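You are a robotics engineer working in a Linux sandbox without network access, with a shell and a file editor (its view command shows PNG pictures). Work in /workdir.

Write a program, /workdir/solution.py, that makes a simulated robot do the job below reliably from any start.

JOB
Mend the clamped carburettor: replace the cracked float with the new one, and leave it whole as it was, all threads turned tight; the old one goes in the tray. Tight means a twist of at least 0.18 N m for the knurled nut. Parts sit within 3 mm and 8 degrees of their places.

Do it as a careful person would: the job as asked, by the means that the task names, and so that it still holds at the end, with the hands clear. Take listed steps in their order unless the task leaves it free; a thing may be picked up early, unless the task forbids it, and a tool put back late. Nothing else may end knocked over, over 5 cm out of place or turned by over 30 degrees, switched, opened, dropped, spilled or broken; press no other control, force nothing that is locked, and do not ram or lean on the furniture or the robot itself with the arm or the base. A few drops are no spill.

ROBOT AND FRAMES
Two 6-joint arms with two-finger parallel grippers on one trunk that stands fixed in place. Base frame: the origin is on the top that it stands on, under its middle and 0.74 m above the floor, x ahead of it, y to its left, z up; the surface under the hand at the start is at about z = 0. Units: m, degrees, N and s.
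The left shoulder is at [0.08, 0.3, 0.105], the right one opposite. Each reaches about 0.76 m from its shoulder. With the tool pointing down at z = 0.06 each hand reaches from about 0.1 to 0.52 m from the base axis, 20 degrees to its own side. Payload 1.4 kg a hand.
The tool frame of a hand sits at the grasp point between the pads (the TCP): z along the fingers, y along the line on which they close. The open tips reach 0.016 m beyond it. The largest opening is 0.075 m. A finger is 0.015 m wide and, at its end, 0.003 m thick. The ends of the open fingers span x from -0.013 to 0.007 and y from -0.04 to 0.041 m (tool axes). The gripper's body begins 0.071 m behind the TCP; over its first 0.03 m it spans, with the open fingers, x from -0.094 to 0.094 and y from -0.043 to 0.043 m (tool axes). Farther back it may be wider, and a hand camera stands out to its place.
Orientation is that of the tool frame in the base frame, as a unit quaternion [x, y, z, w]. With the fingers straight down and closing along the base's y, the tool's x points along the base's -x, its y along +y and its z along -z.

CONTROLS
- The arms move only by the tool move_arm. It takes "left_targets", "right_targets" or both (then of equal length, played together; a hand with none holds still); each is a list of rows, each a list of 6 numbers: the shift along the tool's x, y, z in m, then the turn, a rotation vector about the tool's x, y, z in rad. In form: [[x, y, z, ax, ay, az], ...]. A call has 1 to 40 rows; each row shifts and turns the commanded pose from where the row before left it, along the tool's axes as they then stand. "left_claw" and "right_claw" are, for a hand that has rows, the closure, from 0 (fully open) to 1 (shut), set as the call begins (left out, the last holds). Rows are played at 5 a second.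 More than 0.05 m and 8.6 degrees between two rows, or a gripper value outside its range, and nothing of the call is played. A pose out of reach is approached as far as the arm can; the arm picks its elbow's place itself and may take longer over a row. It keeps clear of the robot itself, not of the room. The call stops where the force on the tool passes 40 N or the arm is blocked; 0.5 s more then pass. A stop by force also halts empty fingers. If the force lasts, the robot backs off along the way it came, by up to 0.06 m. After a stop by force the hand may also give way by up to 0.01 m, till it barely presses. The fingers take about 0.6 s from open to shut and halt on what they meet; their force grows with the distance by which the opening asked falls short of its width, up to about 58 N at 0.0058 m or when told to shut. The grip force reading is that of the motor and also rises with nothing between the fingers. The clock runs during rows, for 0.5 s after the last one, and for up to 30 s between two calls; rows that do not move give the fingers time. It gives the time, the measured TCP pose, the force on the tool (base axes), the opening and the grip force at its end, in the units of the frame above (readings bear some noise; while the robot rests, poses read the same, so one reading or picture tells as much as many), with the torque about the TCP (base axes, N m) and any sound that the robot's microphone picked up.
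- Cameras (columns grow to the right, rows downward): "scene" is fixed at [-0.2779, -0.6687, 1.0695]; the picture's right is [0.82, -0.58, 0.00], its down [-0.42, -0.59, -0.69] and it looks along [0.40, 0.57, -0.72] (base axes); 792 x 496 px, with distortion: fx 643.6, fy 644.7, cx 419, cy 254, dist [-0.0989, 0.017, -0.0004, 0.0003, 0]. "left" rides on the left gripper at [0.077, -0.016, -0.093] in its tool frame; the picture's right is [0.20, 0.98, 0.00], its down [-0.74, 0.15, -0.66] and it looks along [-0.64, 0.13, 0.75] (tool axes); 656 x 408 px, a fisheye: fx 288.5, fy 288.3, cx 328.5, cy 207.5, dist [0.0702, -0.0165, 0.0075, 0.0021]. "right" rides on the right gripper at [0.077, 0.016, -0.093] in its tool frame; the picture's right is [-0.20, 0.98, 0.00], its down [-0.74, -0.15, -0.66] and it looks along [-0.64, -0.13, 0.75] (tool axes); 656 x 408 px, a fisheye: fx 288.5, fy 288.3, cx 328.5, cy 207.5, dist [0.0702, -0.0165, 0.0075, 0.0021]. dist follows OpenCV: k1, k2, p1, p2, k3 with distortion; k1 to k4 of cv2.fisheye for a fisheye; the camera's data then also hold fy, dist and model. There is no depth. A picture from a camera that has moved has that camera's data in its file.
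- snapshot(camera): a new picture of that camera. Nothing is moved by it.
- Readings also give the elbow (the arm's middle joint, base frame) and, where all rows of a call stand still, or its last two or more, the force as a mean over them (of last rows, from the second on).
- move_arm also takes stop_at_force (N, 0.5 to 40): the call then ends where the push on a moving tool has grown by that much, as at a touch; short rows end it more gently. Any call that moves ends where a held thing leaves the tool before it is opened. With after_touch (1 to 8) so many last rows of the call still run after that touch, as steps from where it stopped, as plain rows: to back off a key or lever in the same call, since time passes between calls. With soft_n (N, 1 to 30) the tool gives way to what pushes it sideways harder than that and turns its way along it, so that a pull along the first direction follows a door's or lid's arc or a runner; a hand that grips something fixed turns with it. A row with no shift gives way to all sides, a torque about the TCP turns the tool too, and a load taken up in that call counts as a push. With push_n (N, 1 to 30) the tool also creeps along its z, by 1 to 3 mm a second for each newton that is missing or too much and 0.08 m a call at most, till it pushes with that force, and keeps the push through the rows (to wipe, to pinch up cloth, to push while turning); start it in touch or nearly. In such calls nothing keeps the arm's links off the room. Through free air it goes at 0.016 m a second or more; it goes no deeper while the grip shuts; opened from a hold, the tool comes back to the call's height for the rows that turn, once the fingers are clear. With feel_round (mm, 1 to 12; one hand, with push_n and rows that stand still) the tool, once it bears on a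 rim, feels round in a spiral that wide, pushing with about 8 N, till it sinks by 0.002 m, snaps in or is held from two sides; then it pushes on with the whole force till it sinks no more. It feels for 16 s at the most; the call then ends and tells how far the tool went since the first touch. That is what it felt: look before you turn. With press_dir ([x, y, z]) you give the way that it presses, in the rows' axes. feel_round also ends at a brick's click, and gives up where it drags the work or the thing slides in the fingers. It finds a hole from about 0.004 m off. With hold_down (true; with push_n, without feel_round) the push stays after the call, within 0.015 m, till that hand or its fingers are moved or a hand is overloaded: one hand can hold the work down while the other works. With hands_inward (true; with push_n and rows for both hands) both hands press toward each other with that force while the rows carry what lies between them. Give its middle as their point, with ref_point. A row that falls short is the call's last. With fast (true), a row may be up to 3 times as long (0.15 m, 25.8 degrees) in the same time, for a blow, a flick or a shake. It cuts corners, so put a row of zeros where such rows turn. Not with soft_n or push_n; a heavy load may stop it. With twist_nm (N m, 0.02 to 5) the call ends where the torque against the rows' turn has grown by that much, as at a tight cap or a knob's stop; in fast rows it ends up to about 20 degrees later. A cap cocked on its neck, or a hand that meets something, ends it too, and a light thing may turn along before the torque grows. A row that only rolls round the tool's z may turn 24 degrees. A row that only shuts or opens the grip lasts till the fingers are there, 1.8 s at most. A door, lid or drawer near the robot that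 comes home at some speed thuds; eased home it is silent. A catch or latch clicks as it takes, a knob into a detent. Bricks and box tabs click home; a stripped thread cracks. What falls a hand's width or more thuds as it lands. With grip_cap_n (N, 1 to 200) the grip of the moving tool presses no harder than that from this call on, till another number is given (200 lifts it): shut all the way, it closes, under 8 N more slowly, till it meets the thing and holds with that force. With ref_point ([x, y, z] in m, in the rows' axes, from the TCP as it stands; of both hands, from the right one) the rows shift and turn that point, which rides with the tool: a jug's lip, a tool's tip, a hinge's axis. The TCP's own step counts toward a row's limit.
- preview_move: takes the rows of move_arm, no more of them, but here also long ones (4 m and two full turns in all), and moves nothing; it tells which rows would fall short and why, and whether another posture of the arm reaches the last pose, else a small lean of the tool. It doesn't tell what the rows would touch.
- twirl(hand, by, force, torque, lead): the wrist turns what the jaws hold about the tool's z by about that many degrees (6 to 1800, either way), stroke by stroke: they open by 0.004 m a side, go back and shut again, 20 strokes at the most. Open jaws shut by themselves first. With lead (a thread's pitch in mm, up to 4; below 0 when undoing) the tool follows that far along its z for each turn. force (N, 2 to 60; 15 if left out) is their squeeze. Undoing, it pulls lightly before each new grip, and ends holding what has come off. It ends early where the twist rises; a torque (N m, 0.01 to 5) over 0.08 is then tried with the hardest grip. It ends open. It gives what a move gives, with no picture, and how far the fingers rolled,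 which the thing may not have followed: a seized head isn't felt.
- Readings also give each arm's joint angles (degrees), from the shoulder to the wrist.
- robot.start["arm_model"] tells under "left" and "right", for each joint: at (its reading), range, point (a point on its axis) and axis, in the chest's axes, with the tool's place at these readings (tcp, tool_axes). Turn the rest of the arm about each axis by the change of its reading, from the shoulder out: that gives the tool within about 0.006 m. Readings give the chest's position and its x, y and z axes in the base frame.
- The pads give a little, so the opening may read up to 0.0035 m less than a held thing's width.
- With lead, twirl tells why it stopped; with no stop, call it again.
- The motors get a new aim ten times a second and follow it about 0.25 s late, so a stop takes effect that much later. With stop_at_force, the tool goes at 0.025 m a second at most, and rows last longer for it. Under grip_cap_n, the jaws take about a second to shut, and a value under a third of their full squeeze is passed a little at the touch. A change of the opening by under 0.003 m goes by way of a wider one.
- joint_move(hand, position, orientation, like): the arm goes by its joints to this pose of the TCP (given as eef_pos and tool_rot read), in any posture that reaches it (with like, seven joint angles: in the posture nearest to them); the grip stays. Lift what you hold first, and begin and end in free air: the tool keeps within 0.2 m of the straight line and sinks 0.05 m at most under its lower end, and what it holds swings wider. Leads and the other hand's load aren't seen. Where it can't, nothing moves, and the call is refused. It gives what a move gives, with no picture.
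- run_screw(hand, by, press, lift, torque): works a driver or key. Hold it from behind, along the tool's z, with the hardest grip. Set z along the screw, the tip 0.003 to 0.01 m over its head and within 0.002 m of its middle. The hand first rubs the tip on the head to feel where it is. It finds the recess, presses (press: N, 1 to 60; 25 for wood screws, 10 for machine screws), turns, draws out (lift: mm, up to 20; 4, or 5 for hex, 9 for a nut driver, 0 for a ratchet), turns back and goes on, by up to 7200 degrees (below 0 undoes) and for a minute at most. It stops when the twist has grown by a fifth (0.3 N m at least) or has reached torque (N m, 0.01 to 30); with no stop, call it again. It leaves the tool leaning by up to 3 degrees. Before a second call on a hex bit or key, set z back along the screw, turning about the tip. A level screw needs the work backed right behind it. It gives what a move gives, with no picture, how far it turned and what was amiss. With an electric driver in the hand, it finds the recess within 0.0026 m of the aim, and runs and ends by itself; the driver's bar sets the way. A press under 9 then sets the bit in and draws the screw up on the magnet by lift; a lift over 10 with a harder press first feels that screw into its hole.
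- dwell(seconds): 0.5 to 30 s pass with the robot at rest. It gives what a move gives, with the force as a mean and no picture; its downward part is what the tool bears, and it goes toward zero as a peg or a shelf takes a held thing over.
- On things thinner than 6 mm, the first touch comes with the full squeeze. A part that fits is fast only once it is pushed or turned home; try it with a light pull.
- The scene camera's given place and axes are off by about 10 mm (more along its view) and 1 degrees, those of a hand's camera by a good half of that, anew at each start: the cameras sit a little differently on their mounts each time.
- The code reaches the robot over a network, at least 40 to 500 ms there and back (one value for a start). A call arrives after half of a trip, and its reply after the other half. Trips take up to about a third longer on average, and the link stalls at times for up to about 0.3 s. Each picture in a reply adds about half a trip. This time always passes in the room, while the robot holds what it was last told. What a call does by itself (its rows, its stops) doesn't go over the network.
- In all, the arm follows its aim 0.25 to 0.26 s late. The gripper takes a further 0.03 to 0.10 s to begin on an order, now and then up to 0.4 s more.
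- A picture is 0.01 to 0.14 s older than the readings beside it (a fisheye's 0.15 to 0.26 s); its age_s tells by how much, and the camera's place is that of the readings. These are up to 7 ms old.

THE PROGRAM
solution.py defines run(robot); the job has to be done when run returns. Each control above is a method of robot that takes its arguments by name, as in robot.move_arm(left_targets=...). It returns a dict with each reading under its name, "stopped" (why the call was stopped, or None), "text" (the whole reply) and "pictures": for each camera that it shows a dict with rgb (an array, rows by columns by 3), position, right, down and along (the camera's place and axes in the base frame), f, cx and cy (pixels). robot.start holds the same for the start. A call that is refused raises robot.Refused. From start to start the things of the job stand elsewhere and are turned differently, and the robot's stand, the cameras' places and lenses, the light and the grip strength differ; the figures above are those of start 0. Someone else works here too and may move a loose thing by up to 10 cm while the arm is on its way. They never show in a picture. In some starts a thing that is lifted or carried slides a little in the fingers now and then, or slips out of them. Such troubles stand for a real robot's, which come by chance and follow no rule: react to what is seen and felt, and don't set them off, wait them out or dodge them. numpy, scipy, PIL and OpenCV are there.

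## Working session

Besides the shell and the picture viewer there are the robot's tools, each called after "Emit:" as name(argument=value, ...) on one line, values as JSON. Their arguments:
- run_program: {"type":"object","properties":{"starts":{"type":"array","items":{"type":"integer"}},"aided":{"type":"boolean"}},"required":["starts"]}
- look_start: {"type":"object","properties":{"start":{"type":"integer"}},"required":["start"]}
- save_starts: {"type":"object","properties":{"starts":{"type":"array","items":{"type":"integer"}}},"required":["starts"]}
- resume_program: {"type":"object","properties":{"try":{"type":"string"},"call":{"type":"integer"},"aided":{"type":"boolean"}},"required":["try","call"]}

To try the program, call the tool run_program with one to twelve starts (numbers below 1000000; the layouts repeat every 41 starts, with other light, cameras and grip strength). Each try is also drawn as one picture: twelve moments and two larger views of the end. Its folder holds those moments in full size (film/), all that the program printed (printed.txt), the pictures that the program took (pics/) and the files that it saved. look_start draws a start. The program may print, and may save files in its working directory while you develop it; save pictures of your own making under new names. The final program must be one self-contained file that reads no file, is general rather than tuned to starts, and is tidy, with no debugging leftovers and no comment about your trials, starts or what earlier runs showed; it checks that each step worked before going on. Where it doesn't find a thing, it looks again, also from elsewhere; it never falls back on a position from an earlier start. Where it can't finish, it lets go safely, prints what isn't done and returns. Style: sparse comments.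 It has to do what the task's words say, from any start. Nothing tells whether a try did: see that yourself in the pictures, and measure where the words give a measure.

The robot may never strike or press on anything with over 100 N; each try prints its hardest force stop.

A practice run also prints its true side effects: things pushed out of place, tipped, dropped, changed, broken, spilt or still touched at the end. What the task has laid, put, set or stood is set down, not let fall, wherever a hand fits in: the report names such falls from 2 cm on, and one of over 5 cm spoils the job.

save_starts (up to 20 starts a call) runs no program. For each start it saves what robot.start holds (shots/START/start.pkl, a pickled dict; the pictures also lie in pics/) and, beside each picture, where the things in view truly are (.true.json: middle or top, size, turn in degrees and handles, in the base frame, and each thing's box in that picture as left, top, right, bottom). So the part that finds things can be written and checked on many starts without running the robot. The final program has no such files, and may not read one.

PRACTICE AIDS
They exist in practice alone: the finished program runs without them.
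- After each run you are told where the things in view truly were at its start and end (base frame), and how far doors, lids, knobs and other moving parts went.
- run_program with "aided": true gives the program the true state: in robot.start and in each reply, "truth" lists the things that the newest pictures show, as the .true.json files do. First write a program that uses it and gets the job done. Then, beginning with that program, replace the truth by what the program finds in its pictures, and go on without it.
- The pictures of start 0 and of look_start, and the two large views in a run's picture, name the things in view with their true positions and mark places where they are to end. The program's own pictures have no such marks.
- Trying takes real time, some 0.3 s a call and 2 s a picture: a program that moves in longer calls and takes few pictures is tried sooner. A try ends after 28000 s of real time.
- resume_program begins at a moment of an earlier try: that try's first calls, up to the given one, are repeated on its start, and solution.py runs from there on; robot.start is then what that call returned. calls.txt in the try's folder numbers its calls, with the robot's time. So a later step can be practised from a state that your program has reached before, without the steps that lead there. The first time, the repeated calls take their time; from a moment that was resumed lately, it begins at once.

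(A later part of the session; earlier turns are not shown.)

```bash
cd /workdir && sed -n 620,1270p solution.py
```

```text
    """Edges of the carburettor with these parts on it (float, cup, nut), from the top down."""
    stud = (4.7, 104.7), (3.4, 106)
    raised = [part.solid + UP * (part.seat + part.lift) for part in mounted]
    gasket = lathe((26.3, 66)), 'red'
    layers = [lambda: [(lathe((5.6, 66), (5.6, 94), *stud), 'yellow'), gasket],
              lambda: [(lathe((5.6, 88), (5.6, 94), *stud), 'colour'), (raised[0], None), gasket],
              lambda: [(lathe((4.7, 100), *stud), 'yellow'), (raised[1], 'colour')],
              lambda: [(raised[2], 'yellow'), (raised[1], 'colour')]][len(mounted)]()
    layers += [(BODY, None), (box(120, 100, 0, 8), 'yellow')]

    def model(view, T):
        mask, edges = view.hidden.copy(), []
        for solid, channel in layers:
            if channel:
                edges.append((*view.outline(T, solid, 2), channel, mask.copy()))
            view.cover(mask, T, solid)
        return edges
    return model


# ---------------------------------------------------------------- arms

JOINTS = [0, 1, 3, 4, 5, 6]
FRICTION = np.radians([0.65, 1.05, 1.15, 1.5, 1.3, 1.5])


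class Chain:
    """Kinematics of one arm, from the robot's own model."""

    def __init__(self, start, side):
        model = start['arm_model'][side]
        chest = pose(np.array(start['chest axes']).T, start['chest position'])
        self.zero = np.radians(model['at'])[JOINTS]
        self.low, self.high = np.radians(np.add(model['range'], [2.5, -2.5]))[JOINTS].T
        self.points = apply(chest, model['point'])[JOINTS]
        self.axes = unit(np.array(model['axis'])[JOINTS] @ chest[:3, :3].T)
        self.tool = chest @ pose(Rotation.from_matrix(np.array(model['tool_axes']).T).as_matrix(), model['tcp'])
        self.base = self.points[0, :2]

    def links(self, q):
        T = [np.eye(4)]
        for axis, point, angle in zip(self.axes, self.points, q - self.zero):
            R = rot(axis * angle)
            T.append(T[-1] @ pose(R, point - R @ point))
        return np.array(T)

    def forward(self, q):
        return self.links(q)[-1] @ self.tool

    def solve(self, T, q, offsets=0.0, limited=True):
        """Joint readings for a tool pose; at a joint's limit the tool leans rather than miss the point."""
        weight = np.array([1, 1, 1, 0.01, 0.01, 0.01])
        low, high = (self.low, self.high) if limited else (-np.inf, np.inf)
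        for _ in range(25):
            L = self.links(q + offsets)
            F = L[-1] @ self.tool
            axes = np.einsum('kij,kj->ki', L[:6, :3, :3], self.axes)
            points = np.einsum('kij,kj->ki', L[:6, :3, :3], self.points) + L[:6, :3, 3]
            J = np.c_[np.cross(axes, F[:3, 3] - points), axes] * weight
            error = np.r_[T[:3, 3] - F[:3, 3], rotvec(T[:3, :3] @ F[:3, :3].T)] * weight
            step = np.linalg.solve(J @ J.T + 1e-9 * np.eye(6), J @ error)
            J[((q >= high) & (step > 0)) | ((q <= low) & (step < 0))] = 0
            step = np.linalg.solve(J @ J.T + 1e-9 * np.eye(6), J @ error)
            size = np.abs(step).max()
            q = np.clip(q + step * min(1, 0.4 / (size + 1e-12)), low, high)
            if size < 2e-4:
                break
        return q

    def bearing(self, xy):
        return np.arctan2(xy[1] - self.base[1], xy[0] - self.base[0])

    def posture(self, T, offsets=0.0):
        """Like solve, but from scratch."""
        q, bearing = self.zero.copy(), self.bearing(T[:3, 3])
        swing = bearing - self.bearing(self.tool[:3, 3])
        q[0] += swing * self.axes[0, 2]
        q[5] += wrap(heading(T) - heading(self.tool) - swing) * self.axes[5, 2]
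        return self.solve(T, np.clip(q, self.low, self.high), offsets)


class Arm:
    """One arm with its camera. Poses are true ones: the joint readings plus their offsets."""

    def __init__(self, robot, side):
        self.robot, self.side = robot, side
        self.chain = Chain(robot.start, side)
        self.offsets, self.floor = np.zeros(6), 0.0
        self.friction = np.array([FRICTION, FRICTION])
        self.load = self.grip = self.dropped = self.sighting = None
        self.snags, self.bars = [], []
        self.astray = self.closed = self.short = False
        self.note(robot.start)
        self.command = self.reported
        self.camera = self.find_camera(View(robot.start['pictures'][side]))

    def note(self, reply):
        side = self.side
        self.reported = pose(Rotation.from_quat(reply[side + '_tool_rot']).as_matrix(), reply[side + '_eef_pos'])
        self.q = self.chain.solve(self.reported, np.radians(reply[side + '_joint angles'])[JOINTS], limited=False)
        self.width = reply[side + '_width']
        self.force, self.torque = np.array(reply[side + '_ft_force']), np.array(reply[side + '_wrist_torque'])

    @property
    def tool(self):
        return self.chain.forward(self.q + self.offsets)

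    @property
    def carried(self):
        return self.tool @ self.grip

    @property
    def pitch(self):
        """How far the load leans away from the camera when the fingers point straight down."""
        return wrap(np.arctan2(-self.grip[0, 2], -self.grip[2, 2]) - 30 * DEG) + 30 * DEG

    def hold(self, part, where):
        """Note a load that lay at a true pose as the fingers closed; they centre it and set it square to the pads."""
        seen = inv(self.tool) @ where
        axis = unit(seen[:3, 2] * [1, 0, 1])
        R = rot([0, np.arctan2(axis[0], axis[2]), 0])
        self.load, self.grip = part, pose(R, part.centre(seen) * [1, 0, 1] - axis * part.height / 2)
        part.place, part.duds, part.leniency = None, [], 0.0

    def find_camera(self, view):
        """The camera's place on the hand, from where it sees the open fingers."""
        nominal = inv(view.T) @ self.reported
        model = gripper_model(OPEN, 1 if self.side == 'left' else -1)
        P, normal = (np.vstack(a) for a in list(zip(*model(view, nominal)))[:2])
        shifts = (np.indices((15, 15, 15)).reshape(3, -1, 1).T.swapaxes(0, 1) - 7) * 2 * MM
        uv = view.pixels(nominal, P + shifts)
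        score = np.clip(view.contrast('dark', uv - 3 * normal, uv + 3 * normal), -10, 15).mean(1)
        guess = nominal @ pose(None, shifts[score.argmax(), 0])
        fit = Fit(view, model, guess, [6 * MM] * 3 + [0.7 * DEG] * 3, reaches=(8, 8, 6, 4, 3, 2, 2))
        return inv(fit.T)

    def offsets_for(self, carb):
        """Joint offsets with which the last sighting of the carburettor fits this pose of it."""
        q, tool = self.sighting
        return self.chain.solve(carb @ tool, q, limited=False) - q

    def register(self, T):
        """Note that the camera sees the carburettor at this pose."""
        self.sighting = self.q, inv(self.camera @ T)

    def look(self):
        view = View(self.robot.snapshot(camera=self.side)['pictures'][self.side])
        view.T = self.tool @ self.camera
        cover_fingers(view, inv(self.camera), self.width)
        return view

    def lean(self, T):
        """How far the tool would fall short of a pose, as an angle."""
        F = self.chain.forward(self.chain.posture(T, self.offsets) + self.offsets)
        return angle(F[:3, 2], T[:3, 2]) + np.linalg.norm(F[:3, 3] - T[:3, 3]) / 0.1

    def barred(self, xy):
        """How often the hand has found no way to a part at this place."""
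        return sum(dist(xy, place) < 0.025 for place in self.bars)

    def reaches(self, poses):
        """Whether the robot itself finds nothing of its own in the way through some true poses."""
        q, path = self.q, [self.command]
        for T in poses[::-1 - len(poses) // 40][::-1]:
            q = self.chain.solve(T, q, self.offsets)
            path.append(self.chain.forward(q))
        rows = [difference(A, B).tolist() for A, B in zip(path, path[1:])]
        return not rows or not any('short' in key for key in self.robot.preview_move(**{self.side + '_targets': rows}))

    def play(self, path, opening=None, **options):
        """Command reported poses as they are. False if the robot ended the move early."""
        rows, whole, stopped = [], True, ''
        for T in path:
            only_rolls = np.abs(difference(self.command, T)[:5]).max() < 1e-9
            for step in line(self.command, T, 0.045, (20.1 if only_rolls else 8.4) * DEG):
                rows.append(difference(self.command, step).round(8).tolist())
                self.command = step
        if opening is not None:
            options[self.side + '_claw'] = float(np.clip(1 - opening / OPEN, 0, 1))
            self.closed = opening == 0
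        while rows and whole:
            reply = self.robot.move_arm(**{self.side + '_targets': rows[:40]}, **options)
            self.note(reply)
            rows, stopped = rows[40:], reply['stopped'] or ''
            self.short = any('reach' in key for key in reply)
            whole = not stopped and not self.short
        if not whole:
            self.command, self.astray = self.reported, True
        if self.load and (self.width < 2 * self.load.radius - 6 * MM or 'left the tool' in stopped):
            self.dropped, self.load = self.load, None
            self.dropped.lose(self.tool[:3, 3])
            raise Setback(f'the {self.dropped.name} slipped from the fingers')
        return whole

    def roll(self, turn, **options):
        """Turn about the tool's own axis; clockwise from above counts positive."""
        return self.play([rolled(self.command, turn * share) for share in (0.5, 1, 1, 1)], **options)

    def follow(self, poses, free=True, **options):
        """Pass through true poses, with each joint's command led by its friction."""
        Q = [self.q]
        for T in poses or [self.tool]:
            Q.append(self.chain.solve(T, Q[-1], self.offsets))
        steps = np.diff(Q, axis=0)
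        led = Q[1:] + np.where(steps > 0, *self.friction) * np.tanh(steps / (0.08 * DEG))
        whole = self.play([self.chain.forward(q) for q in (*led, led[-1], Q[-1])], **options)
        if self.short or free and not whole:
            self.snags += poses[-1:]
        if free and not whole:
            raise Blocked('the arm was held up')
        if free and np.abs(self.q - Q[-1]).max() > 2.8 * DEG:
            self.astray = True
        elif free:
            for j in np.flatnonzero((np.abs(steps[-1]) > 0.1 * DEG) & (np.abs(steps[-3:].sum(0)) > 0.6 * DEG)):
                way = int(steps[-1, j] < 0)
                lag = np.clip((led[-1, j] - self.q[j]) * np.sign(steps[-1, j]), 0.3 * DEG, 2.2 * DEG)
                self.friction[way, j] += 0.25 * (lag - self.friction[way, j])
        return whole

    def glide(self, T, step=6 * MM, **options):
        return self.follow(line(self.tool, T, step), **options)

    def relax(self, **options):
        """Stop pressing on whatever the tool touches."""
        self.play([self.reported], **options)

    def resume(self):
        """Tie the commanded pose to a known one again where it is in doubt; only in free air."""
        if self.astray:
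            T = self.reported
            self.note(self.robot.joint_move(hand=self.side, position=T[:3, 3].tolist(),
                                            orientation=Rotation.from_matrix(T[:3, :3]).as_quat().tolist()))
            self.command, self.astray = T, False

    def shut(self, part, squeeze):
        """Close the fingers, and tell whether they met something of the part's width."""
        self.play([self.command], opening=0, grip_cap_n=squeeze)
        return -4 * MM < self.width - 2 * part.radius < 2.5 * MM

    def release(self, opening=None):
        self.load = None
        self.play([self.command], opening=opening or max(self.width, 0.025) + 16 * MM)


# ---------------------------------------------------------------- the bench

HIGH = 0.15
# An outline seen from close by lies a little inside the true one, so the part seems farther off than it is.
NEAR_SCALE = 0.993
CELL = 4 * MM
CELLS = grid((0.2, 0), (0.24, 0.6), CELL)
TURNS = np.radians([0, 30, -30, 60, -60, 90, -90])
# The mast between the arms leans backward: middle, radius and top of some drums that hold it.
MAST = [((0, 0), 0.054, 0.065), ((-0.005, 0), 0.04, 0.14), ((-0.035, 0), 0.05, 0.25), ((-0.07, 0), 0.05, 0.36)]
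# Points on a finger, and on the gripper's body and camera, in the tool frame.
FINGER, WRIST = (np.vstack([np.linspace(a, b, 7) for a, b in lines]) * MM for lines in (
    (((-7, 3, 16), (-75, 18, -65)), ((7, 3, 16), (8, 25, -70))),
    (((-94, 0, -71), (-80, 60, -71)), ((8, 0, -80), (94, 0, -75)), ((94, 30, -75), (94, 30, -115)),
     ((-94, 0, -71), (-120, 0, -190)))))


def hand(opening=OPEN):
    return np.vstack([points for side in (-1, 1) for points in (finger(FINGER, side, opening), finger(WRIST, side, 0))])


class Bench:
    """Where things are known or thought to be, and how to move among them."""

    def __init__(self, robot):
        self.robot = robot
        self.arms = [Arm(robot, side) for side in ('left', 'right')]
        self.parts = self.nut, self.cup, self.old, self.new = make_parts()
        self.mounted = [self.old, self.cup, self.nut]
        self.carb = self.leaflet = self.tray = None
        self.leaflet_score, self.tray_score, self.scene_error = 0.25, 0.4, np.zeros(2)
        self.taken, self.rough = [], np.zeros(len(CELLS), bool)

    def gaps(self, P, ignore=()):
        """Least distance of some points from each of the things that stand about."""
        drums = list(MAST)
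        for arm in self.arms:
            drums += [(arm.chain.base + (0, side), 0.06, 0.01) for side in (-0.06, 0.06)]
            drums.append((arm.chain.base, 0.068, 0.13) if arm in ignore else (arm.chain.base, 0.1, 0.5))
        drums += [(p.place, p.radius, p.height) for p in self.parts if p.place is not None and p not in ignore]
        if self.tray is not None and 'tray' not in ignore:
            drums.append((self.tray[:2, 3], 0.07, 0.024))
        if self.carb is not None and 'carburettor' not in ignore:
            drums += [(self.carb[:2, 3], radius, top) for radius, top in ((0.075, 0.012), (0.05, 0.07), (0.028, 0.115))]
        gaps = [np.maximum(np.linalg.norm(P[:, :2] - xy, axis=1) - radius, P[:, 2] - top).min()
                for xy, radius, top in drums]
        return np.array(gaps + [self.off_leaflet(P).min() - 0.012])

    def off_leaflet(self, P):
        """How far each of some points lies outside the leaflet."""
        if self.leaflet is None:
            return np.ones(len(P))
        x, y, z = apply(inv(self.leaflet), P).T
        return np.max([np.abs(x) - 0.21, (z - 0.008) / 2 - y * 0.866, -y, y - 0.19, z - 0.265], 0)

    def headroom(self, arm, T):
        return self.gaps(apply(T, hand()), [arm, 'carburettor']).min()

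    def in_tray(self, xy):
        return self.tray is not None and (np.abs(apply(inv(self.tray), [*xy, 0])[:2]) < [0.042, 0.032]).all()

    def on_carb(self, xy):
        return dist(xy, self.carb[:3, 3]) < 0.03

    def strain(self, arm, poses, part=None):
        """How much speaks against some tool poses at one place; under 4 is good."""
< truncated lines 311-382 >
...5) * DEG)
        (score, T), = sweep(view, TRAY_PATTERN, grid(*BENCH, 0.012), np.arange(0, 180, 20) * DEG, 1)
        if score > self.tray_score:
            self.tray, self.tray_score = T, score
        return view, plates

    def fresh_overview(self):
        self.withdraw(self.arms)
        return self.overview(self.robot.snapshot(camera='scene')['pictures']['scene'])

    def cover_leaflet(self, view):
        if self.leaflet is not None:
            view.cover(view.hidden, inv(view.T) @ self.leaflet @ pose(None, [0, 0.015, 0]), LEAFLET, 0)
        return view

    def cover_carb(self, view):
        solids = [lathe((28, 0), (28, 66)), BODY, lathe((9, 66), (9, 108))]
        for solid in solids + [part.solid + UP * part.seat for part in self.mounted]:
            view.cover(view.hidden, inv(view.T) @ self.carb, solid, 0)
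        return view

    def cover_fixtures(self, view):
        view.cover(view.hidden, inv(view.T) @ self.carb, box(116, 96, 0, 8), 0)
        return self.cover_leaflet(self.cover_carb(view))

    def vantage(self, arm, xy, back=0.03):
        """A pose from which the hand's camera has a good view round a place."""
        bearing = arm.chain.bearing(xy)
        reach = np.clip(dist(xy, arm.chain.base) - back, 0.15, 0.32)
        for r in np.arange(reach, 0.149, -0.02):
            T = down(arm.chain.base + r * np.array([np.cos(bearing), np.sin(bearing)]), HIGH, bearing)
            if self.headroom(arm, T) > 0.02:
                break
        return T

    def nearest(self, xy):
        return min(self.arms, key=lambda arm: dist(xy, arm.chain.base))

    def lookouts(self, hints):
        """Bring a hand to one place after another to look from: over the hints first, then all over the bench."""
        posts = [(self.nearest(xy), xy, 0.03) for xy in hints]
        posts += [(arm, arm.chain.base + radius * pointing(-np.sign(arm.chain.base[1]) * bearing * DEG)[:2], 0)
                  for radius, bearings in ((0.16, (-20, 25, 70)), (0.27, (-20, 25, 70)), (0.2, (-65, 100)))
                  for arm in self.arms for bearing in bearings]
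        for arm, xy, back in posts:
            try:
                self.travel(arm, self.vantage(arm, xy, back))
            except Blocked:
                continue
            yield arm

    def fit_carb(self, view, guess, search=12):
        model, spread = carburettor_model(self.mounted), [0.01] * 3 + [3 * DEG] * 3
        first = Fit(view, model, inv(view.T) @ guess, spread, search)
        if first.count < 80 or first.shares[-1] < 0.4:
            return None
        # The plate alone leaves the tilt uncertain, and the top may then settle on wrong edges.
        fits = [Fit(view, model, nudge(first.T, np.radians([0, 0, 0, a, b, 0])), spread, reaches=(4, 3, 2, 2))
                for a, b in ((0, 0), (2, 0), (-2, 0), (0, 2), (0, -2))]
        fit = max([first] + fits, key=lambda fit: fit.count and fit.support + np.mean(fit.shares))
        return fit if fit.support > 0.45 and fit.shares[-1] > 0.65 else None

    def seek_carb(self, view, centre, half):
        for score, T in sweep(view, PLATE_PATTERN, grid(centre, half, 0.006), np.arange(0, 180, 7.5) * DEG, 2):
            fits = [self.fit_carb(view, rolled(T, turn), 20) for turn in (0, np.pi / 2) if score > 0.35]
            if any(fits):
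                return best(filter(None, fits))

    def place_carb(self, near):
        """Put the carburettor where the arms' sightings of it ask for the least joint offsets."""
        arms = [arm for arm in self.arms if arm.sighting]
        x = least_squares(lambda x: np.concatenate([arm.offsets_for(upright(x[:2], 0, x[2])) for arm in arms]),
                          [*near[:2, 3], heading(near)], diff_step=1e-3, max_nfev=8).x
        self.carb = upright(x[:2], 0, x[2])
        for arm in arms:
            arm.offsets = arm.offsets_for(self.carb)

    def find_carb(self, plates):
        for arm in self.lookouts(likeliest(plates, 0.45)):
            fit = self.seek_carb(self.cover_leaflet(arm.look()), arm.tool[:2, 3], 0.16)
            if fit and dist(arm.tool[:3, 3], (fit.view.T @ fit.T)[:3, 3]) > 0.065:
                self.travel(arm, self.vantage(arm, (fit.view.T @ fit.T)[:2, 3]))
                fit = self.seek_carb(self.cover_leaflet(arm.look()), arm.tool[:2, 3], 0.16)
            if fit:
                break
        else:
            raise GiveUp('the carburettor is nowhere to be seen')
        for other in self.arms:
            other.sighting = None
        arm.register(fit.T)
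        self.place_carb(fit.view.T @ fit.T)

    def survey(self):
        """Find the carburettor, correct the scene camera by it, and find the other things."""
        pictures = [self.robot.start['pictures']['scene']]
        plates = self.overview(pictures[0])[1]
        self.withdraw(self.arms)
        pictures.append(self.robot.snapshot(camera='scene')['pictures']['scene'])
        plates += self.overview(pictures[1])[1]
        self.find_carb(plates)
        for xy in likeliest(plates, 0.6)[:1]:
            if dist(xy, self.carb[:3, 3]) < 0.06:
                self.scene_error += self.carb[:2, 3] - xy
        self.leaflet_score, self.tray_score = 0.25, 0.4
        self.seek(self.new, [self.overview(picture)[0] for picture in pictures])

    def sight(self, arm):
        """Look at the carburettor, and correct the arm's offsets by it."""
        view, known = arm.look(), arm.sighting is not None
        if arm.load:
            self.check_grip(arm, view)
        fit = known and self.fit_carb(view, self.carb) or self.seek_carb(view, self.carb[:2, 3], 0.12)
        if not fit:
            self.find_carb(self.fresh_overview()[1])
            raise Setback('the carburettor was not where it had been')
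        T = min((rolled(fit.T, turn) for turn in (0, np.pi)),
                key=lambda T: abs(wrap(heading(view.T @ T) - heading(self.carb))))
        seen = view.T @ T
        shift = dist(apply(seen, UP * STUD_TOP), self.carb[:2, 3]) + 0.1 * abs(wrap(heading(seen) - heading(self.carb)))
        moved = shift > (0.025 if known else 0.075)
        for other in self.arms if moved else ():
            other.sighting = None
        arm.register(T)
        if moved or not known:
            self.place_carb(seen)
        arm.offsets = arm.offsets_for(self.carb)
        view.T = arm.tool @ arm.camera
        if moved:
            raise Setback('the carburettor has been moved')
        return view

    def gauge(self, view, part):
        """Measure how far a part stands over its seat; False if it is not seen on the carburettor."""
        seat = inv(view.T) @ shifted(self.carb, UP * part.seat)
        spread = [part.play, part.play, 2 * MM, 0.1 * DEG, 0.1 * DEG, 1e-4]
        fit = best(Fit(view, part.silhouette, seat @ pose(None, UP * lift * MM), spread, reaches=(3, 2, 2))
                   for lift in (0, 2, 4, 6, 8))
        if fit.support > 0.5:
            part.lift = (inv(seat) @ fit.T)[2, 3]
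        return fit.support > 0.5

    def check_grip(self, arm, view):
        """Measure how the load sits in the fingers, where it may have slid, and mask it in the view."""
        part, spread = arm.load, [4 * MM, 0.5 * MM, 4 * MM, 0.3 * DEG, DEG, 1e-4]
        fits = [Fit(view, part.model, inv(arm.camera) @ shifted(arm.grip, UP * slide * MM), spread, 9)
                for slide in (0, 6, 12, 18)]
        fit = fits[0] if fits[0].support > best(fits).support - 0.1 else best(fits)
        if fit.support > 0.35:
            arm.grip = arm.camera @ farther(fit.T, NEAR_SCALE)
        view.cover(view.hidden, inv(arm.camera) @ arm.grip, part.solid, 3)

    def spot(self, view, part, around, half, expected=None):
        """True pose of a loose part near a place, or None; a fit that bears out an earlier finding counts for more."""
        others = [p for p in self.parts if p is not part and p.place is not None and not p.fallen
                  and abs(p.finish[0] - part.finish[0]) < 10]
        floor = UP * (0 if expected is None else 0.7 * np.clip(part.footing(expected), -0.025, 0.025))
        view.T = shifted(view.T, -floor)
        if part.fallen and expected is not None and np.linalg.norm(part.centre(expected) - view.T[:3, 3]) < 8.5 * part.radius:
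            view = view.halved()
        if part.fallen:
            stride = min(half / 2, 0.028)
            places = grid(around, half - stride / 2, stride)
            places = places[self.off_leaflet(np.pad(places, ((0, 0), (0, 1)))) > -stride]
            candidates = part.strays(view, places, stride)
        else:
            candidates = part.candidates(view, grid(around, half, 0.002))
        if expected is not None and all(dist(centre, around) > 0.012 for _, centre in candidates):
            candidates.append((0.5, part.centre(expected) - floor))
        found = [(part.bar - part.leniency, None)]
        for score, centre in candidates:
            if any(dist(centre, p.place) < p.radius + part.radius / 2 for p in others):
                continue
            duds = sum(dist(centre, xy) < 0.02 for xy in part.duds)
            prior = 0.2 * (score - 0.6) - 0.08 * duds
            fits = [(prior, fit) for fit in part.fits(view, centre)]
            if part.fallen and self.gaps(centre[None] * [1, 1, 0], [part, *self.arms]).min() < part.radius + 0.01:
                fits += [(prior - 0.1, fit) for fit in part.loose_fits(view, [centre])]
            for bonus, fit in fits:
                T = view.T @ fit.T
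                P = apply(T, part.solid)
                if expected is not None and dist(part.centre(T), around) < 0.025:
                    alike = T[:3, 2] @ expected[:3, 2]
                    bonus += (0.12 + 0.14 * duds) * ((abs(alike) if part.blind or part.reversible else alike) > 0.9)
                if abs(P[:, 2].min()) < 0.03 and self.off_leaflet(P).min() > -0.025:
                    found.append((part.merit(fit) + bonus - 6 * max(abs(P[:, 2].min()) - 0.01, 0), T))
        T = max(found, key=lambda f: f[0])[1]
        if T is not None:
            return shifted(part.posed(part.centre(T), part.top(view, T)) if part.fallen else T, floor)

    def perched(self, view, part):
        """True pose of a part that has fallen on top of the carburettor, or None."""
        xy, found = self.carb[:2, 3], [(0.53, None)]
        starts = [T for _, T in sweep(view, part.pattern, grid(xy, 0.024, 0.002), count=1, floor=part.seat + 3 * MM)]
        for fit in part.loose_fits(view, [part.centre(T) for T in starts + [upright(xy, part.seat + 3 * MM)]]):
            T = view.T @ fit.T
            if self.on_carb(part.centre(T)) and -0.012 < part.footing(T) - part.seat < 0.028:
                found.append((part.merit(fit), T))
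        T = max(found, key=lambda f: f[0])[1]
        return T if T is None else part.posed(part.centre(T), part.top(view, T))

    def scan(self, arm, part, around, half, expected=None):
        view, found = arm.look(), None
        if part.fallen and dist(arm.tool[:3, 3], self.carb[:3, 3]) < 0.06 and arm.tool[2, 3] > 0.11:
            found = self.perched(view, part)
        if found is None:
            if half > 0.05:
                (self.cover_carb if part.fallen else self.cover_fixtures)(view)
            found = self.spot(view, part, around, half, expected)
        return found

    def seek(self, part, scenes=()):
        """Find a part that is not where it was, or whose place is not yet known."""
        hints, part.place = [] if part.place is None else [part.place], None
        likely = [found for scene in scenes or self.fresh_overview()[:1]
                  for found in sweep(self.cover_fixtures(scene), part.pattern, grid(*BENCH, 0.003), count=2)]
        for part.leniency in (0, 0.07):
            for arm in self.lookouts(likeliest(likely, 0.55) + hints):
                found = self.scan(arm, part, arm.tool[:2, 3], 0.18)
                if found is not None:
                    part.place = part.centre(found)[:2]
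                    return
            part.duds, part.fallen = part.duds[:-2], True
        raise GiveUp(f'the {part.name} is nowhere to be seen')

    def find_tray(self, arm):
        """Look for the tray from where the hand is; the view if it shows."""
        view = self.cover_fixtures(arm.look())
        if arm.load:
            self.check_grip(arm, view)
        (score, T), = sweep(view, TRAY_PATTERN, grid(arm.tool[:2, 3], 0.15, 0.006), np.arange(0, 180, 9) * DEG, 1)
        spread = [0.02, 0.02, 0.01, DEG, DEG, 10 * DEG]
        guesses = [T @ upright((0, 0), z, turn) for z in (0, -0.008, 0.008) for turn in (0, np.pi / 2)]
        guesses += [] if self.tray is None else [self.tray]
        fit = best(Fit(view, tray_model, inv(view.T) @ guess, spread, 18, (8, 6, 4, 3, 2)) for guess in guesses)
        found = view.T @ fit.T
        if score > 0.35 and fit.support > 0.45:
            self.tray, self.tray_score = upright(found[:2, 3], found[2, 3], heading(found)), 1
            return view

    def seek_tray(self):
        self.tray, self.tray_score = None, 0.4
        self.fresh_overview()
        for arm in self.lookouts([] if self.tray is None else [self.tray[:2, 3]]):
            if self.find_tray(arm):
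                return
        raise GiveUp('the tray is nowhere to be seen')

    def note_clutter(self, view):
        """Note where the bench below the camera shows sharp edges."""
        cells = np.flatnonzero(np.linalg.norm(CELLS - view.T[:2, 3], axis=1) < 0.22)
        uv = view.pixels(inv(view.T), np.pad(CELLS[cells], ((0, 0), (0, 1))))
        self.rough[cells[view.shows(uv)]] = view.roughness(uv)[view.shows(uv)] > 30

    def clutter(self, spots, radius):
        """How cluttered the bench looks round some places, from 0 to 1."""
        count = (np.linalg.norm(spots[:, None] - CELLS[self.rough], axis=2) < radius).sum(1)
        return np.clip(count * CELL ** 2 / (np.pi * radius ** 2) / 0.05 - 0.2, 0, 1)

    def free_spot(self, part, arms, tilts=()):
        """A clear place on the bench, near the carburettor, where these arms can work, or the first can tilt its hand."""
        spots = grid((0.2, 0), (0.1, 0.44), 0.02)
        reach = np.array([np.linalg.norm(spots - arm.chain.base, axis=1) for arm in arms])
        room = np.array([self.gaps(np.array([[*xy, 0.0]]), [part, *arms]).min() for xy in spots]) - part.radius
        cost = np.linalg.norm(spots - self.carb[:2, 3], axis=1) / 0.1 + np.maximum(0.06 - room, 0) / 0.01
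        cost += (np.maximum(reach - 0.34, 0) + np.maximum(0.17 - reach, 0)).sum(0) / (0.005 if tilts else 0.03)
        cost += np.maximum(spots[:, 0] - 0.26, 0) / 0.04 + 12 * self.clutter(spots, part.radius + 0.018)
        for xy in self.taken:
            cost += 10 * (np.linalg.norm(spots - xy, axis=1) < 0.05)
        for side in (-0.12, -0.05, 0.05, 0.12) if tilts else ():
            cost += 5 * self.clutter(spots + unit(spots - arms[0].chain.base)[:, ::-1] * [side, -side], 0.055)
```

```bash
cd /workdir && sed -n 1270,1781p solution.py
```

```text
            cost += 5 * self.clutter(spots + unit(spots - arms[0].chain.base)[:, ::-1] * [side, -side], 0.055)

        def strain(arm, xy):
            if not tilts:
                return self.stance(arm, xy, part)[0]
            return sum(self.strain(arm, [down(xy, 0.02, arm.chain.bearing(xy) + np.pi / 2, tilt)], part) for tilt in tilts)

        ranked = cost.argsort()[:60 if tilts else 8]
        return spots[min(ranked, key=lambda i: cost[i] + sum(strain(arm, spots[i]) for arm in arms))]


# ---------------------------------------------------------------- handling

SQUEEZE = 40
TILT = 38 * DEG
SQUARE = 12 * DEG


def quarters(pitch):
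    """By how many quarter turns a load of this pitch is off upright once a tilting hand has laid it down."""
    return np.sign(pitch) * np.ceil(max(abs(pitch) - TILT - 24 * DEG, 0) / (np.pi / 2))


def grasp_pose(part, where, yaw, tilt):
    """Tool pose with the pads well over the middle of a part, and the fingertips clear of its floor."""
    T = down((0, 0), 0, yaw, tilt)
    T = backed(shifted(T, part.centre(where)), 5 * MM)
    floor = part.footing(where)
    lowest = max(floor + 3 * MM, GASKET + 7 * MM if floor > GASKET / 2 else -1)
    return shifted(T, UP * max(0, lowest - apply(T, TIP_CORNERS)[:, 2].min()))


def clear_of(part, where, goal, gap):
    """A grasp pose drawn back till the fingertips are a gap away from the part."""
    return backed(goal, TIP + gap - apply(inv(goal) @ where, part.solid)[:, 2].min())


class Handler(Bench):
    """Taking parts up and setting them down."""

    def holding(self, arm, xy, z, yaw):
        """Tool pose that holds the load upright, with its underside at a place."""
        return upright(xy, z, yaw) @ inv(arm.grip)

    def resting(self, arm, xy, yaw, floor=None):
        """Tool pose that lays the load on a floor or the bench, as near to upright as the hand can tilt it."""
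        floor = arm.floor if floor is None else floor
        T = down((0, 0), 0, yaw, np.clip(arm.pitch - quarters(arm.pitch) * np.pi / 2, -TILT, TILT))
        lowest = apply(T, np.vstack([apply(arm.grip, arm.load.solid), TIP_CORNERS]))[:, 2].min()
        return shifted(T, [*(xy - arm.load.centre(T @ arm.grip)[:2]), floor - lowest])

    def carb_stance(self, arm):
        return self.stance(arm, self.carb[:2, 3])

    def carb_arms(self):
        """The arms that can work on the carburettor, the nearer one first; only that one can turn all the way round."""
        near = self.nearest(self.carb[:2, 3])
        return [near] + [arm for arm in self.arms if arm is not near and self.carb_stance(arm)[0] < 1.5]

    def table_arms(self, xy, part=None, slack=0):
        """The arms that can work at a place on the bench, the better one first."""
        strains = {arm: self.stance(arm, xy, part)[0] + 100 * arm.barred(xy) for arm in self.arms}
        ranked = sorted(self.arms, key=lambda arm: strains[arm] + 10 * dist(xy, arm.chain.base))
        return [arm for arm in ranked if strains[arm] <= max(1.5, strains[ranked[0]]) + slack]

    def inspect(self, arm, part, yaw):
        """Look from above at the part on top of the carburettor; if it is not there, it has fallen."""
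        xy = self.carb[:2, 3]
        for turn in (0, -np.sign(wrap(yaw - arm.chain.bearing(xy)) or 1) * 40 * DEG):
            self.travel(arm, down(xy, HIGH, yaw + turn))
            if self.gauge(self.sight(arm), part):
                return self.travel(arm, down(xy, HIGH, yaw)) if turn else None
        self.mounted.pop().lose(xy)
        raise Setback(f'the {part.name} is not seen on the carburettor')

    def close_on(self, arm, part, where, goal):
        if arm.tool[2, 3] - goal[2, 3] > 10 * MM or not arm.shut(part, SQUEEZE):
            arm.snags.append(goal)
            arm.release()
            arm.glide(clear_of(part, where, goal, 0.019), 0.012, free=False)
            raise Setback(f'the fingers missed the {part.name}')
        arm.hold(part, where)

    def grasp(self, arm, part, where, goal):
        """Come down over a part that lies at a true pose, and close on it."""
        above, near = clear_of(part, where, goal, 4 * MM), backed(goal, 8 * MM)
        arm.follow(line(arm.tool, above, 0.012) + line(above, near, 6 * MM), opening=part.opening)
        arm.follow(line(near, shifted(goal, 0.5 * np.clip((near - arm.tool)[:3, 3], -5 * MM, 5 * MM)), 4 * MM))
        if arm.tool[2, 3] < goal[2, 3] - 3 * MM:
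            arm.glide(goal, 2 * MM)
        self.close_on(arm, part, where, goal)

    def take_off(self, arm, part):
        yaw = self.carb_stance(arm)[1]
        self.inspect(arm, part, yaw)
        xy = self.carb[:2, 3]
        where = upright(xy, part.seat + part.lift)
        self.grasp(arm, part, where, grasp_pose(part, where, yaw, 0))
        self.mounted.pop()
        arm.glide(self.holding(arm, xy, STUD_TOP + 0.014, yaw), 5 * MM)
        self.sight(arm)

    def plan_grasp(self, arm, part, where):
        """The best grasp across a part's round side."""
        axis, options = where[:3, 2], []
        yaws = arm.chain.bearing(part.place) + np.arange(-105, 106, 15) * DEG
        if abs(axis[2]) < 0.95:
            yaws = np.arctan2(axis[1], axis[0]) + np.array([0, np.pi])
        for yaw, tilt, aside in product(yaws, (0, -20 * DEG, 20 * DEG, -TILT, TILT), (0, -8 * MM, 8 * MM)):
            goal = grasp_pose(part, where, yaw, tilt) @ pose(None, [0, aside, 0])
            cost = 5 * (abs(leaning(axis, yaw) + tilt) > SQUARE) + 3 * abs(tilt) / TILT + abs(aside) / (4 * MM)
            cost += 0.5 * (swivel(goal, arm.tool) > 10 * DEG)
            strain = self.strain(arm, [goal, backed(goal, 0.04)], part)
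            if strain < 24:
                options.append((cost + strain, goal))
        for _, goal in sorted(options, key=lambda option: option[0])[:30]:
            above = clear_of(part, where, goal, 0.025)
            if arm.reaches(self.routes(arm, arm.tool, above)[0] + line(above, goal, 0.02)):
                return goal
        arm.bars.append(part.place)
        if min(other.barred(part.place) for other in self.arms) > 1:
            raise GiveUp(f'the {part.name} lies where no hand can get at it')
        raise Setback(f'the {arm.side} hand cannot get at the {part.name}')

    def pick(self, arm, part):
        if arm.sighting is None:
            self.travel(arm, self.vantage(arm, self.carb[:2, 3]))
            self.sight(arm)
        self.travel(arm, self.vantage(arm, part.place, 0))
        where = self.scan(arm, part, part.place, 0.13)
        if where is None:
            self.seek(part)
            raise Setback(f'the {part.name} was not where it had been')
        part.place = part.centre(where)[:2]
        if arm not in self.table_arms(part.place, part, 3):
            raise Setback(f'the {part.name} is out of the {arm.side} hand\'s reach')
        goal = self.plan_grasp(arm, part, where)
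        for _ in range(3):
            self.travel(arm, clear_of(part, where, goal, 0.025))
            where = self.scan(arm, part, part.place, 0.03, where)
            if where is None:
                part.duds.append(part.place)
                raise Setback(f'the {part.name} has been moved')
            part.place, before = part.centre(where)[:2], goal
            goal = self.plan_grasp(arm, part, where)
            if swivel(before, goal) < 18 * DEG:
                self.grasp(arm, part, where, goal)
                part.fallen = where[2, 2] < 0.95 or abs(arm.pitch) > SQUARE
                if self.on_carb(goal[:3, 3]):
                    arm.glide(shifted(arm.tool, UP * max(HIGH - arm.tool[2, 3], 0.01)), 5 * MM)
                else:
                    arm.floor = 0.6 * part.footing(where)
                return
        raise Setback(f'it is not clear how the {part.name} lies')

    def lower(self, arm, goal):
        """Lower the load till it stands; False if something holds it up well above the goal."""
        poses = line(arm.tool, shifted(goal, UP * 0.012), 0.015)
        for depth in (-9 * MM, -16 * MM, -23 * MM):
            arm.follow(poses + line(poses[-1] if poses else arm.tool, shifted(goal, UP * depth), 3 * MM), free=False)
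            height, poses = arm.tool[2, 3] - goal[2, 3], []
            if height - depth > (3 * MM if arm.force[2] > 3 else 7 * MM):
                break
        landed = height < 0.015 and not arm.short
        if landed and quarters(arm.pitch):
            # A slack grip lets a load that stands on its edge settle flat.
            arm.play([arm.command] * 3, opening=0, grip_cap_n=4)
        arm.relax()
        return landed

    def regrip(self, arm, yaw):
        """Let go of the load and take it from the other side; the open fingers keep it from rolling away."""
        part, lean, tilt = arm.load, quarters(arm.pitch) * np.pi / 2, -leaning(-arm.tool[:3, 2], yaw)
        swing = pointing(yaw) * part.radius * np.sin(lean - leaning(arm.carried[:3, 2], yaw))
        where = part.posed(part.centre(arm.carried) + swing, pointing(yaw, lean))
        arm.release(part.opening)
        part.lose(part.centre(where))
        path = [grasp_pose(part, where, yaw, t) for t in np.linspace(tilt, -np.sign(lean) * TILT, 16)]
        arm.follow([shifted(T, UP * 4 * MM) for T in path], free=False)
        seen = self.spot(arm.look(), part, part.place, 0.03, where)
        if seen is not None and np.linalg.norm(part.centre(seen) - part.centre(where)) < 0.04:
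            where = part.posed(part.centre(seen), (where if abs(seen[:3, 2] @ where[:3, 2]) > 0.7 else seen)[:3, 2])
        goal = grasp_pose(part, where, yaw, -np.sign(lean) * TILT)
        arm.glide(goal, 2 * MM, free=False)
        self.close_on(arm, part, where, goal)
        arm.glide(shifted(arm.tool, UP * 0.025))
        self.check_grip(arm, arm.look())

    def park(self, arm, arms):
        """Set the load down within reach of these arms; where it is held askew, tip it upright by quarter turns."""
        part, tipped = arm.load, abs(arm.pitch) > SQUARE
        wishes = (part, [arm], (-TILT, TILT)) if tipped else (part, arms)
        xy = self.free_spot(*wishes)
        for _ in range(4):
            self.travel(arm, down(xy, HIGH, arm.chain.bearing(xy) if tipped else self.stance(arm, xy, part)[1]))
            view = self.cover_fixtures(arm.look())
            self.check_grip(arm, view)
            self.note_clutter(view)
            xy = self.free_spot(*wishes)
            if dist(xy, arm.tool[:3, 3]) < 0.035:
                break
        if tipped:
            yaw = arm.chain.bearing(xy) + np.pi / 2
            self.travel(arm, shifted(self.resting(arm, xy, yaw), UP * 0.06))
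        else:
            yaw = self.stance(arm, xy, part)[1]
            if dist(xy, arm.tool[:3, 3]) > 0.035:
                self.travel(arm, down(xy, HIGH, yaw))
        for last in (False, False, False, True):
            if not self.lower(arm, self.resting(arm, xy, yaw)):
                self.taken.append(xy)
                raise Setback(f'something lies where the {part.name} was to stand')
            if last or not quarters(arm.pitch):
                break
            self.regrip(arm, yaw)
            arm.glide(shifted(self.resting(arm, xy, yaw), UP * 0.025))
        part.place = part.centre(arm.carried)[:2]
        arm.release()
        if tipped:
            arm.glide(backed(arm.tool, 0.045), 0.01, free=False)

    def obtain(self, part, arms):
        """Get a part square into the hand of one of these arms, by way of the bench if need be."""
        for _ in range(14):
            arm = next((arm for arm in self.arms if arm.load is part), None)
            if arm in arms and not part.fallen:
                return arm
            if arm:
                self.park(arm, [arm, arms[0]])
                continue
            if part.place is None and part not in self.mounted:
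                self.seek(part)
            able = self.carb_arms() if part in self.mounted else self.table_arms(part.place, part)
            arm = next((arm for arm in able if arm in arms), able[0])
            (self.take_off if part in self.mounted else self.pick)(arm, part)
        raise GiveUp(f'the {part.name} cannot be got hold of')

    def align(self, arm, z, yaw):
        """Bring the load over the stud from a little higher up; gives the point that was aimed at."""
        xy = self.carb[:2, 3]
        aim = xy.copy()
        for again in (True, True, False):
            high = self.holding(arm, aim, z + 8 * MM, yaw)
            arm.follow(line(arm.tool, high, 4 * MM) + line(high, self.holding(arm, aim, z, yaw), 2.7 * MM))
            miss = arm.carried[:2, 3] - xy
            if np.linalg.norm(miss) < 1.1 * MM or not again:
                return aim
            aim -= 0.4 * miss

    def circle(self, arm, z, yaw):
        """Feel for the hole in a spiral, bearing lightly on the stud."""
        turns = np.linspace(0, 1, 25)[1:]
        ring = (1 + 3.5 * turns) * MM * np.exp(6j * np.pi * turns)
        points = self.carb[:2, 3] + np.r_[np.c_[ring.real, ring.imag], np.zeros((2, 2))]
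        arm.follow([self.holding(arm, xy, z, yaw) for xy in points], free=False)

    def put_on(self, part, entry):
        """Slide a part down over the stud; entry is its height where its hole meets the stud's top."""
        arm = self.obtain(part, self.carb_arms())
        xy, yaw = self.carb[:2, 3], self.carb_stance(arm)[1]
        self.travel(arm, self.holding(arm, xy, STUD_TOP + 0.014, yaw))
        self.sight(arm)
        if entry < STUD_TOP - 0.01:
            arm.glide(self.holding(arm, xy, entry + 0.02, yaw))
            self.sight(arm)
        aim = self.align(arm, entry + 5 * MM, yaw)
        arm.glide(self.holding(arm, aim, entry - 9 * MM, yaw), 2.5 * MM, free=False)
        if arm.carried[2, 3] > entry - 4.5 * MM:
            self.circle(arm, entry - 9 * MM, yaw)
        if arm.carried[2, 3] < entry - 4.5 * MM:
            arm.glide(self.holding(arm, xy, part.seat - 6 * MM, yaw), 4 * MM, free=False)
        if arm.carried[2, 3] > part.seat + 4 * MM:
            raise Setback(f'the {part.name} does not go down over the stud')
        arm.relax()
        arm.release()
        part.lift = 0.0
        self.mounted.append(part)


# ---------------------------------------------------------------- the job

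LIGHT, HARD = 20, 45
STROKE = 200 * DEG
ADVANCE = 1 * MM * STROKE / (2 * np.pi)
THREAD = 6 * MM
NUT_GAP = 0.049
NUT_GRIP = 0.121
TWIST = 0.34


class Job(Handler):

    def __init__(self, robot):
        super().__init__(robot)
        self.idle_twists, self.false_starts = [0.06], 0

    def reach_nut(self, arm, turn):
        """Measure the nut's height, and bring the open fingers round it."""
        yaw = arm.chain.bearing(self.carb[:2, 3]) + turn
        self.inspect(arm, self.nut, yaw)
        arm.glide(down(self.carb[:2, 3], NUT_GRIP + MM, yaw), 4 * MM, opening=NUT_GAP)

    def pinch_nut(self, arm, squeeze):
        if not arm.shut(self.nut, squeeze):
            raise Setback('the fingers missed the nut')

    def strokes(self, arm, way, squeezes, **options):
        """Turn the nut (way +1 screws it on); after each stroke, yields whether it went all the way."""
        nut, centred = self.nut, down(self.carb[:2, 3], NUT_GRIP, heading(arm.tool))
        for squeeze in squeezes:
            if dist(arm.tool[:3, 3], centred[:3, 3]) > 2.5 * MM:
                arm.glide(centred, 1.5 * MM, free=False)
            self.pinch_nut(arm, squeeze)
            sag = np.clip(NUT_GRIP - arm.tool[2, 3], -3 * MM, 3 * MM)
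            start = shifted(arm.command, UP * 0.6 * sag)
            whole = arm.roll(way * STROKE, **options)
            if arm.width < 2 * nut.radius - 6 * MM:
                raise Setback('the nut has left the fingers')
            nut.lift = np.clip(nut.lift - way * ADVANCE, 0, THREAD)
            yield whole
            back = [rolled(start, way * STROKE * share) for share in (1, 1, 1, 0.5, 0, 0)]
            if arm.astray or not arm.play(back, opening=NUT_GAP):
                raise Setback('the hand was held up at the nut')

    def comes_up(self, arm):
        """Pull lightly on the nut, and tell whether it follows."""
        z = arm.tool[2, 3]
        arm.glide(shifted(arm.tool, UP * 0.011), 3 * MM, free=False)
        return arm.tool[2, 3] - z > 3 * MM and arm.force[2] > -5

    def free_nut(self, arm):
        nut = self.nut
        self.reach_nut(arm, -STROKE / 2)
        for whole in self.strokes(arm, -1, [HARD] + [30] * 14):
            depth = arm.tool[2, 3] - nut.seat - nut.lift
            if whole and nut.lift > THREAD - 1.3 * ADVANCE and self.comes_up(arm):
                break
        else:
            raise Setback('the nut has not come off')
        arm.hold(self.mounted.pop(), arm.tool @ down((0, 0), depth, 0))
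        arm.glide(shifted(arm.tool, UP * 0.012), 4 * MM, opening=0, grip_cap_n=SQUEEZE)
        self.sight(arm)

    def start_nut(self, arm):
        """Set the nut on the stud and give it its first turn."""
        xy, nut = self.carb[:2, 3], self.nut
        yaw = arm.chain.bearing(xy) + STROKE / 2
        self.travel(arm, self.holding(arm, xy, STUD_TOP + 0.02, yaw))
        self.sight(arm)
        aim = self.align(arm, STUD_TOP + 5 * MM, yaw)
        arm.glide(self.holding(arm, aim, STUD_TOP - 6 * MM, yaw), 2.5 * MM, free=False)
        arm.play([rolled(arm.command, STROKE * k / 20) for k in range(1, 21)], twist_nm=0.2)
        if self.comes_up(arm):
            self.false_starts += 1
            if self.false_starts % 2 == 0:
                nut.fallen = True
            raise Setback('the thread did not catch')
        arm.relax()
        arm.release()
        nut.lift = THREAD - ADVANCE
        self.mounted.append(nut)

    def run_down(self, arm):
        """Screw the nut on with a light grip, which slips before the thread can come to harm."""
        count = int(np.ceil(self.nut.lift / ADVANCE)) + 1
        for done, whole in enumerate(self.strokes(arm, 1, [LIGHT] * count, twist_nm=0.16), 1):
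            if not whole or done == count:
                return arm.release()
            if self.nut.lift > MM:
                self.idle_twists.append(arm.torque[2])

    def tighten(self, arm):
        """Turn on in small steps till three readings running show the twist, over what a free nut takes."""
        self.pinch_nut(arm, HARD)
        idle, turned, readings = max(np.median(self.idle_twists), 0.04), 0, []
        while len(readings) < 3:
            twist = arm.torque[2] - idle
            readings = readings + [twist] if np.mean(readings + [twist]) > TWIST else []
            step = 0 if readings else np.clip((TWIST - twist) / 0.03, 2, 6) * DEG
            turned += step
            if turned > 100 * DEG or not arm.roll(step):
                raise Setback('the nut has not come tight')
        arm.release()
        print(f'The nut took a twist of {np.mean(readings):.2f} N m.')

    def unscrew(self):
        arm = self.carb_arms()[0]
        if self.nut in self.mounted:
            self.free_nut(arm)
        self.park(self.obtain(self.nut, [arm]), [arm])

    def lift_cup(self):
        arms = self.carb_arms()[:1]
        self.park(self.obtain(self.cup, arms), arms)

    def scrapped(self, arm):
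        """Look whether the cracked float lies in the tray."""
        view = self.find_tray(arm)
        found = view and self.spot(view, self.old, self.tray[:2, 3], 0.045)
        return found is not None and self.in_tray(self.old.centre(found)[:2])

    def scrap(self):
        if self.tray is None:
            self.seek_tray()
        if self.old.place is not None and self.in_tray(self.old.place):
            arm = self.table_arms(self.tray[:2, 3], self.old)[0]
            self.travel(arm, self.vantage(arm, self.tray[:2, 3]))
            if self.scrapped(arm):
                return
        arm = self.obtain(self.old, self.table_arms(self.tray[:2, 3], self.old))
        for z in (0.13, 0.085, 0.085):
            xy = self.tray[:2, 3]
            if arm not in self.table_arms(xy, self.old, 3):
                raise Setback(f'the tray is out of the {arm.side} hand\'s reach')
            yaw = self.stance(arm, xy, self.old)[1]
            self.travel(arm, down(xy, z, yaw))
            if not self.find_tray(arm):
                self.seek_tray()
                raise Setback('the tray was not where it had been')
            if z < 0.1 and dist(xy, self.tray[:3, 3]) < 0.02:
                break
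        if not self.lower(arm, self.resting(arm, self.tray[:2, 3], yaw, self.tray[2, 3] + TRAY_FLOOR)):
            raise Setback('the float does not go into the tray')
        arm.release()
        self.old.place = arm.tool[:2, 3]
        arm.glide(down(xy, 0.11, yaw), 0.015)
        if not self.scrapped(arm):
            raise Setback('the cracked float is not seen in the tray')

    def fit(self, part, entry):
        if part not in self.mounted or part.lift > 3 * MM:
            self.put_on(part, entry)
        arm = self.nearest_hand()
        self.inspect(arm, part, self.carb_stance(arm)[1])
        if part.lift > 3 * MM:
            raise Setback(f'the {part.name} does not sit on its seat')

    def nearest_hand(self):
        return min(self.carb_arms(), key=lambda arm: dist(self.carb[:3, 3], arm.tool[:3, 3]))

    def fit_float(self):
        self.fit(self.new, STUD_TOP)

    def fit_cup(self):
        self.fit(self.cup, STUD_TOP - 0.0325)

    def screw_on(self):
        nut, arm = self.nut, self.carb_arms()[0]
        if nut not in self.mounted:
            self.start_nut(self.obtain(nut, [arm]))
        self.reach_nut(arm, STROKE / 2)
        before = nut.lift
        self.run_down(arm)
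        self.reach_nut(arm, 40 * DEG)
        if nut.lift > 1.5 * MM:
            if nut.lift > before - ADVANCE:
                self.free_nut(arm)
            raise Setback('the nut has not run down')
        self.tighten(arm)

    def check(self):
        """Look once more at the nut, and take the hands away."""
        arm = self.nearest_hand()
        for turn in TURNS[:3]:
            self.travel(arm, down(self.carb[:2, 3], HIGH, self.carb_stance(arm)[1] + turn))
            if self.gauge(self.sight(arm), self.nut) and self.nut.lift < 2.5 * MM:
                return self.withdraw(self.arms)
        raise GiveUp('the nut does not look seated')

    def take_stock(self):
        """Open the fingers where they are shut on no load. What slipped out near the carburettor may lie on it."""
        for arm in self.arms:
            part, arm.dropped = arm.dropped, None
            if part and dist(part.place, self.carb[:3, 3]) < 0.1:
                part.lose(self.carb[:3, 3])
            if arm.closed and not arm.load:
                arm.release()

    def abandon(self):
        """Set down what is held, and take the hands away."""
        for arm in self.arms:
            if arm.load:
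                self.park(arm, [arm])
        self.withdraw(self.arms)


STEPS = [('find the carburettor', Job.survey), ('unscrew the nut', Job.unscrew), ('lift off the cup', Job.lift_cup),
         ('put the cracked float in the tray', Job.scrap), ('fit the new float', Job.fit_float),
         ('fit the cup', Job.fit_cup), ('screw the nut tight', Job.screw_on), ('check the work', Job.check)]


def attempt(job, step):
    for _ in range(14):
        try:
            job.take_stock()
            return step(job)
        except (Setback, job.robot.Refused, ValueError, cv2.error) as setback:
            print(f'Trying again: {setback}.')
    raise GiveUp('too many tries went wrong')


def run(robot):
    job = Job(robot)
    for done, (_, step) in enumerate(STEPS):
        try:
            attempt(job, step)
        except GiveUp as reason:
            print(f'Stopped: {reason}. Not done: ' + '; '.join(name for name, _ in STEPS[done:]) + '.')
            with suppress(GiveUp):
                attempt(job, Job.abandon)
            return
    print('Done.')
```

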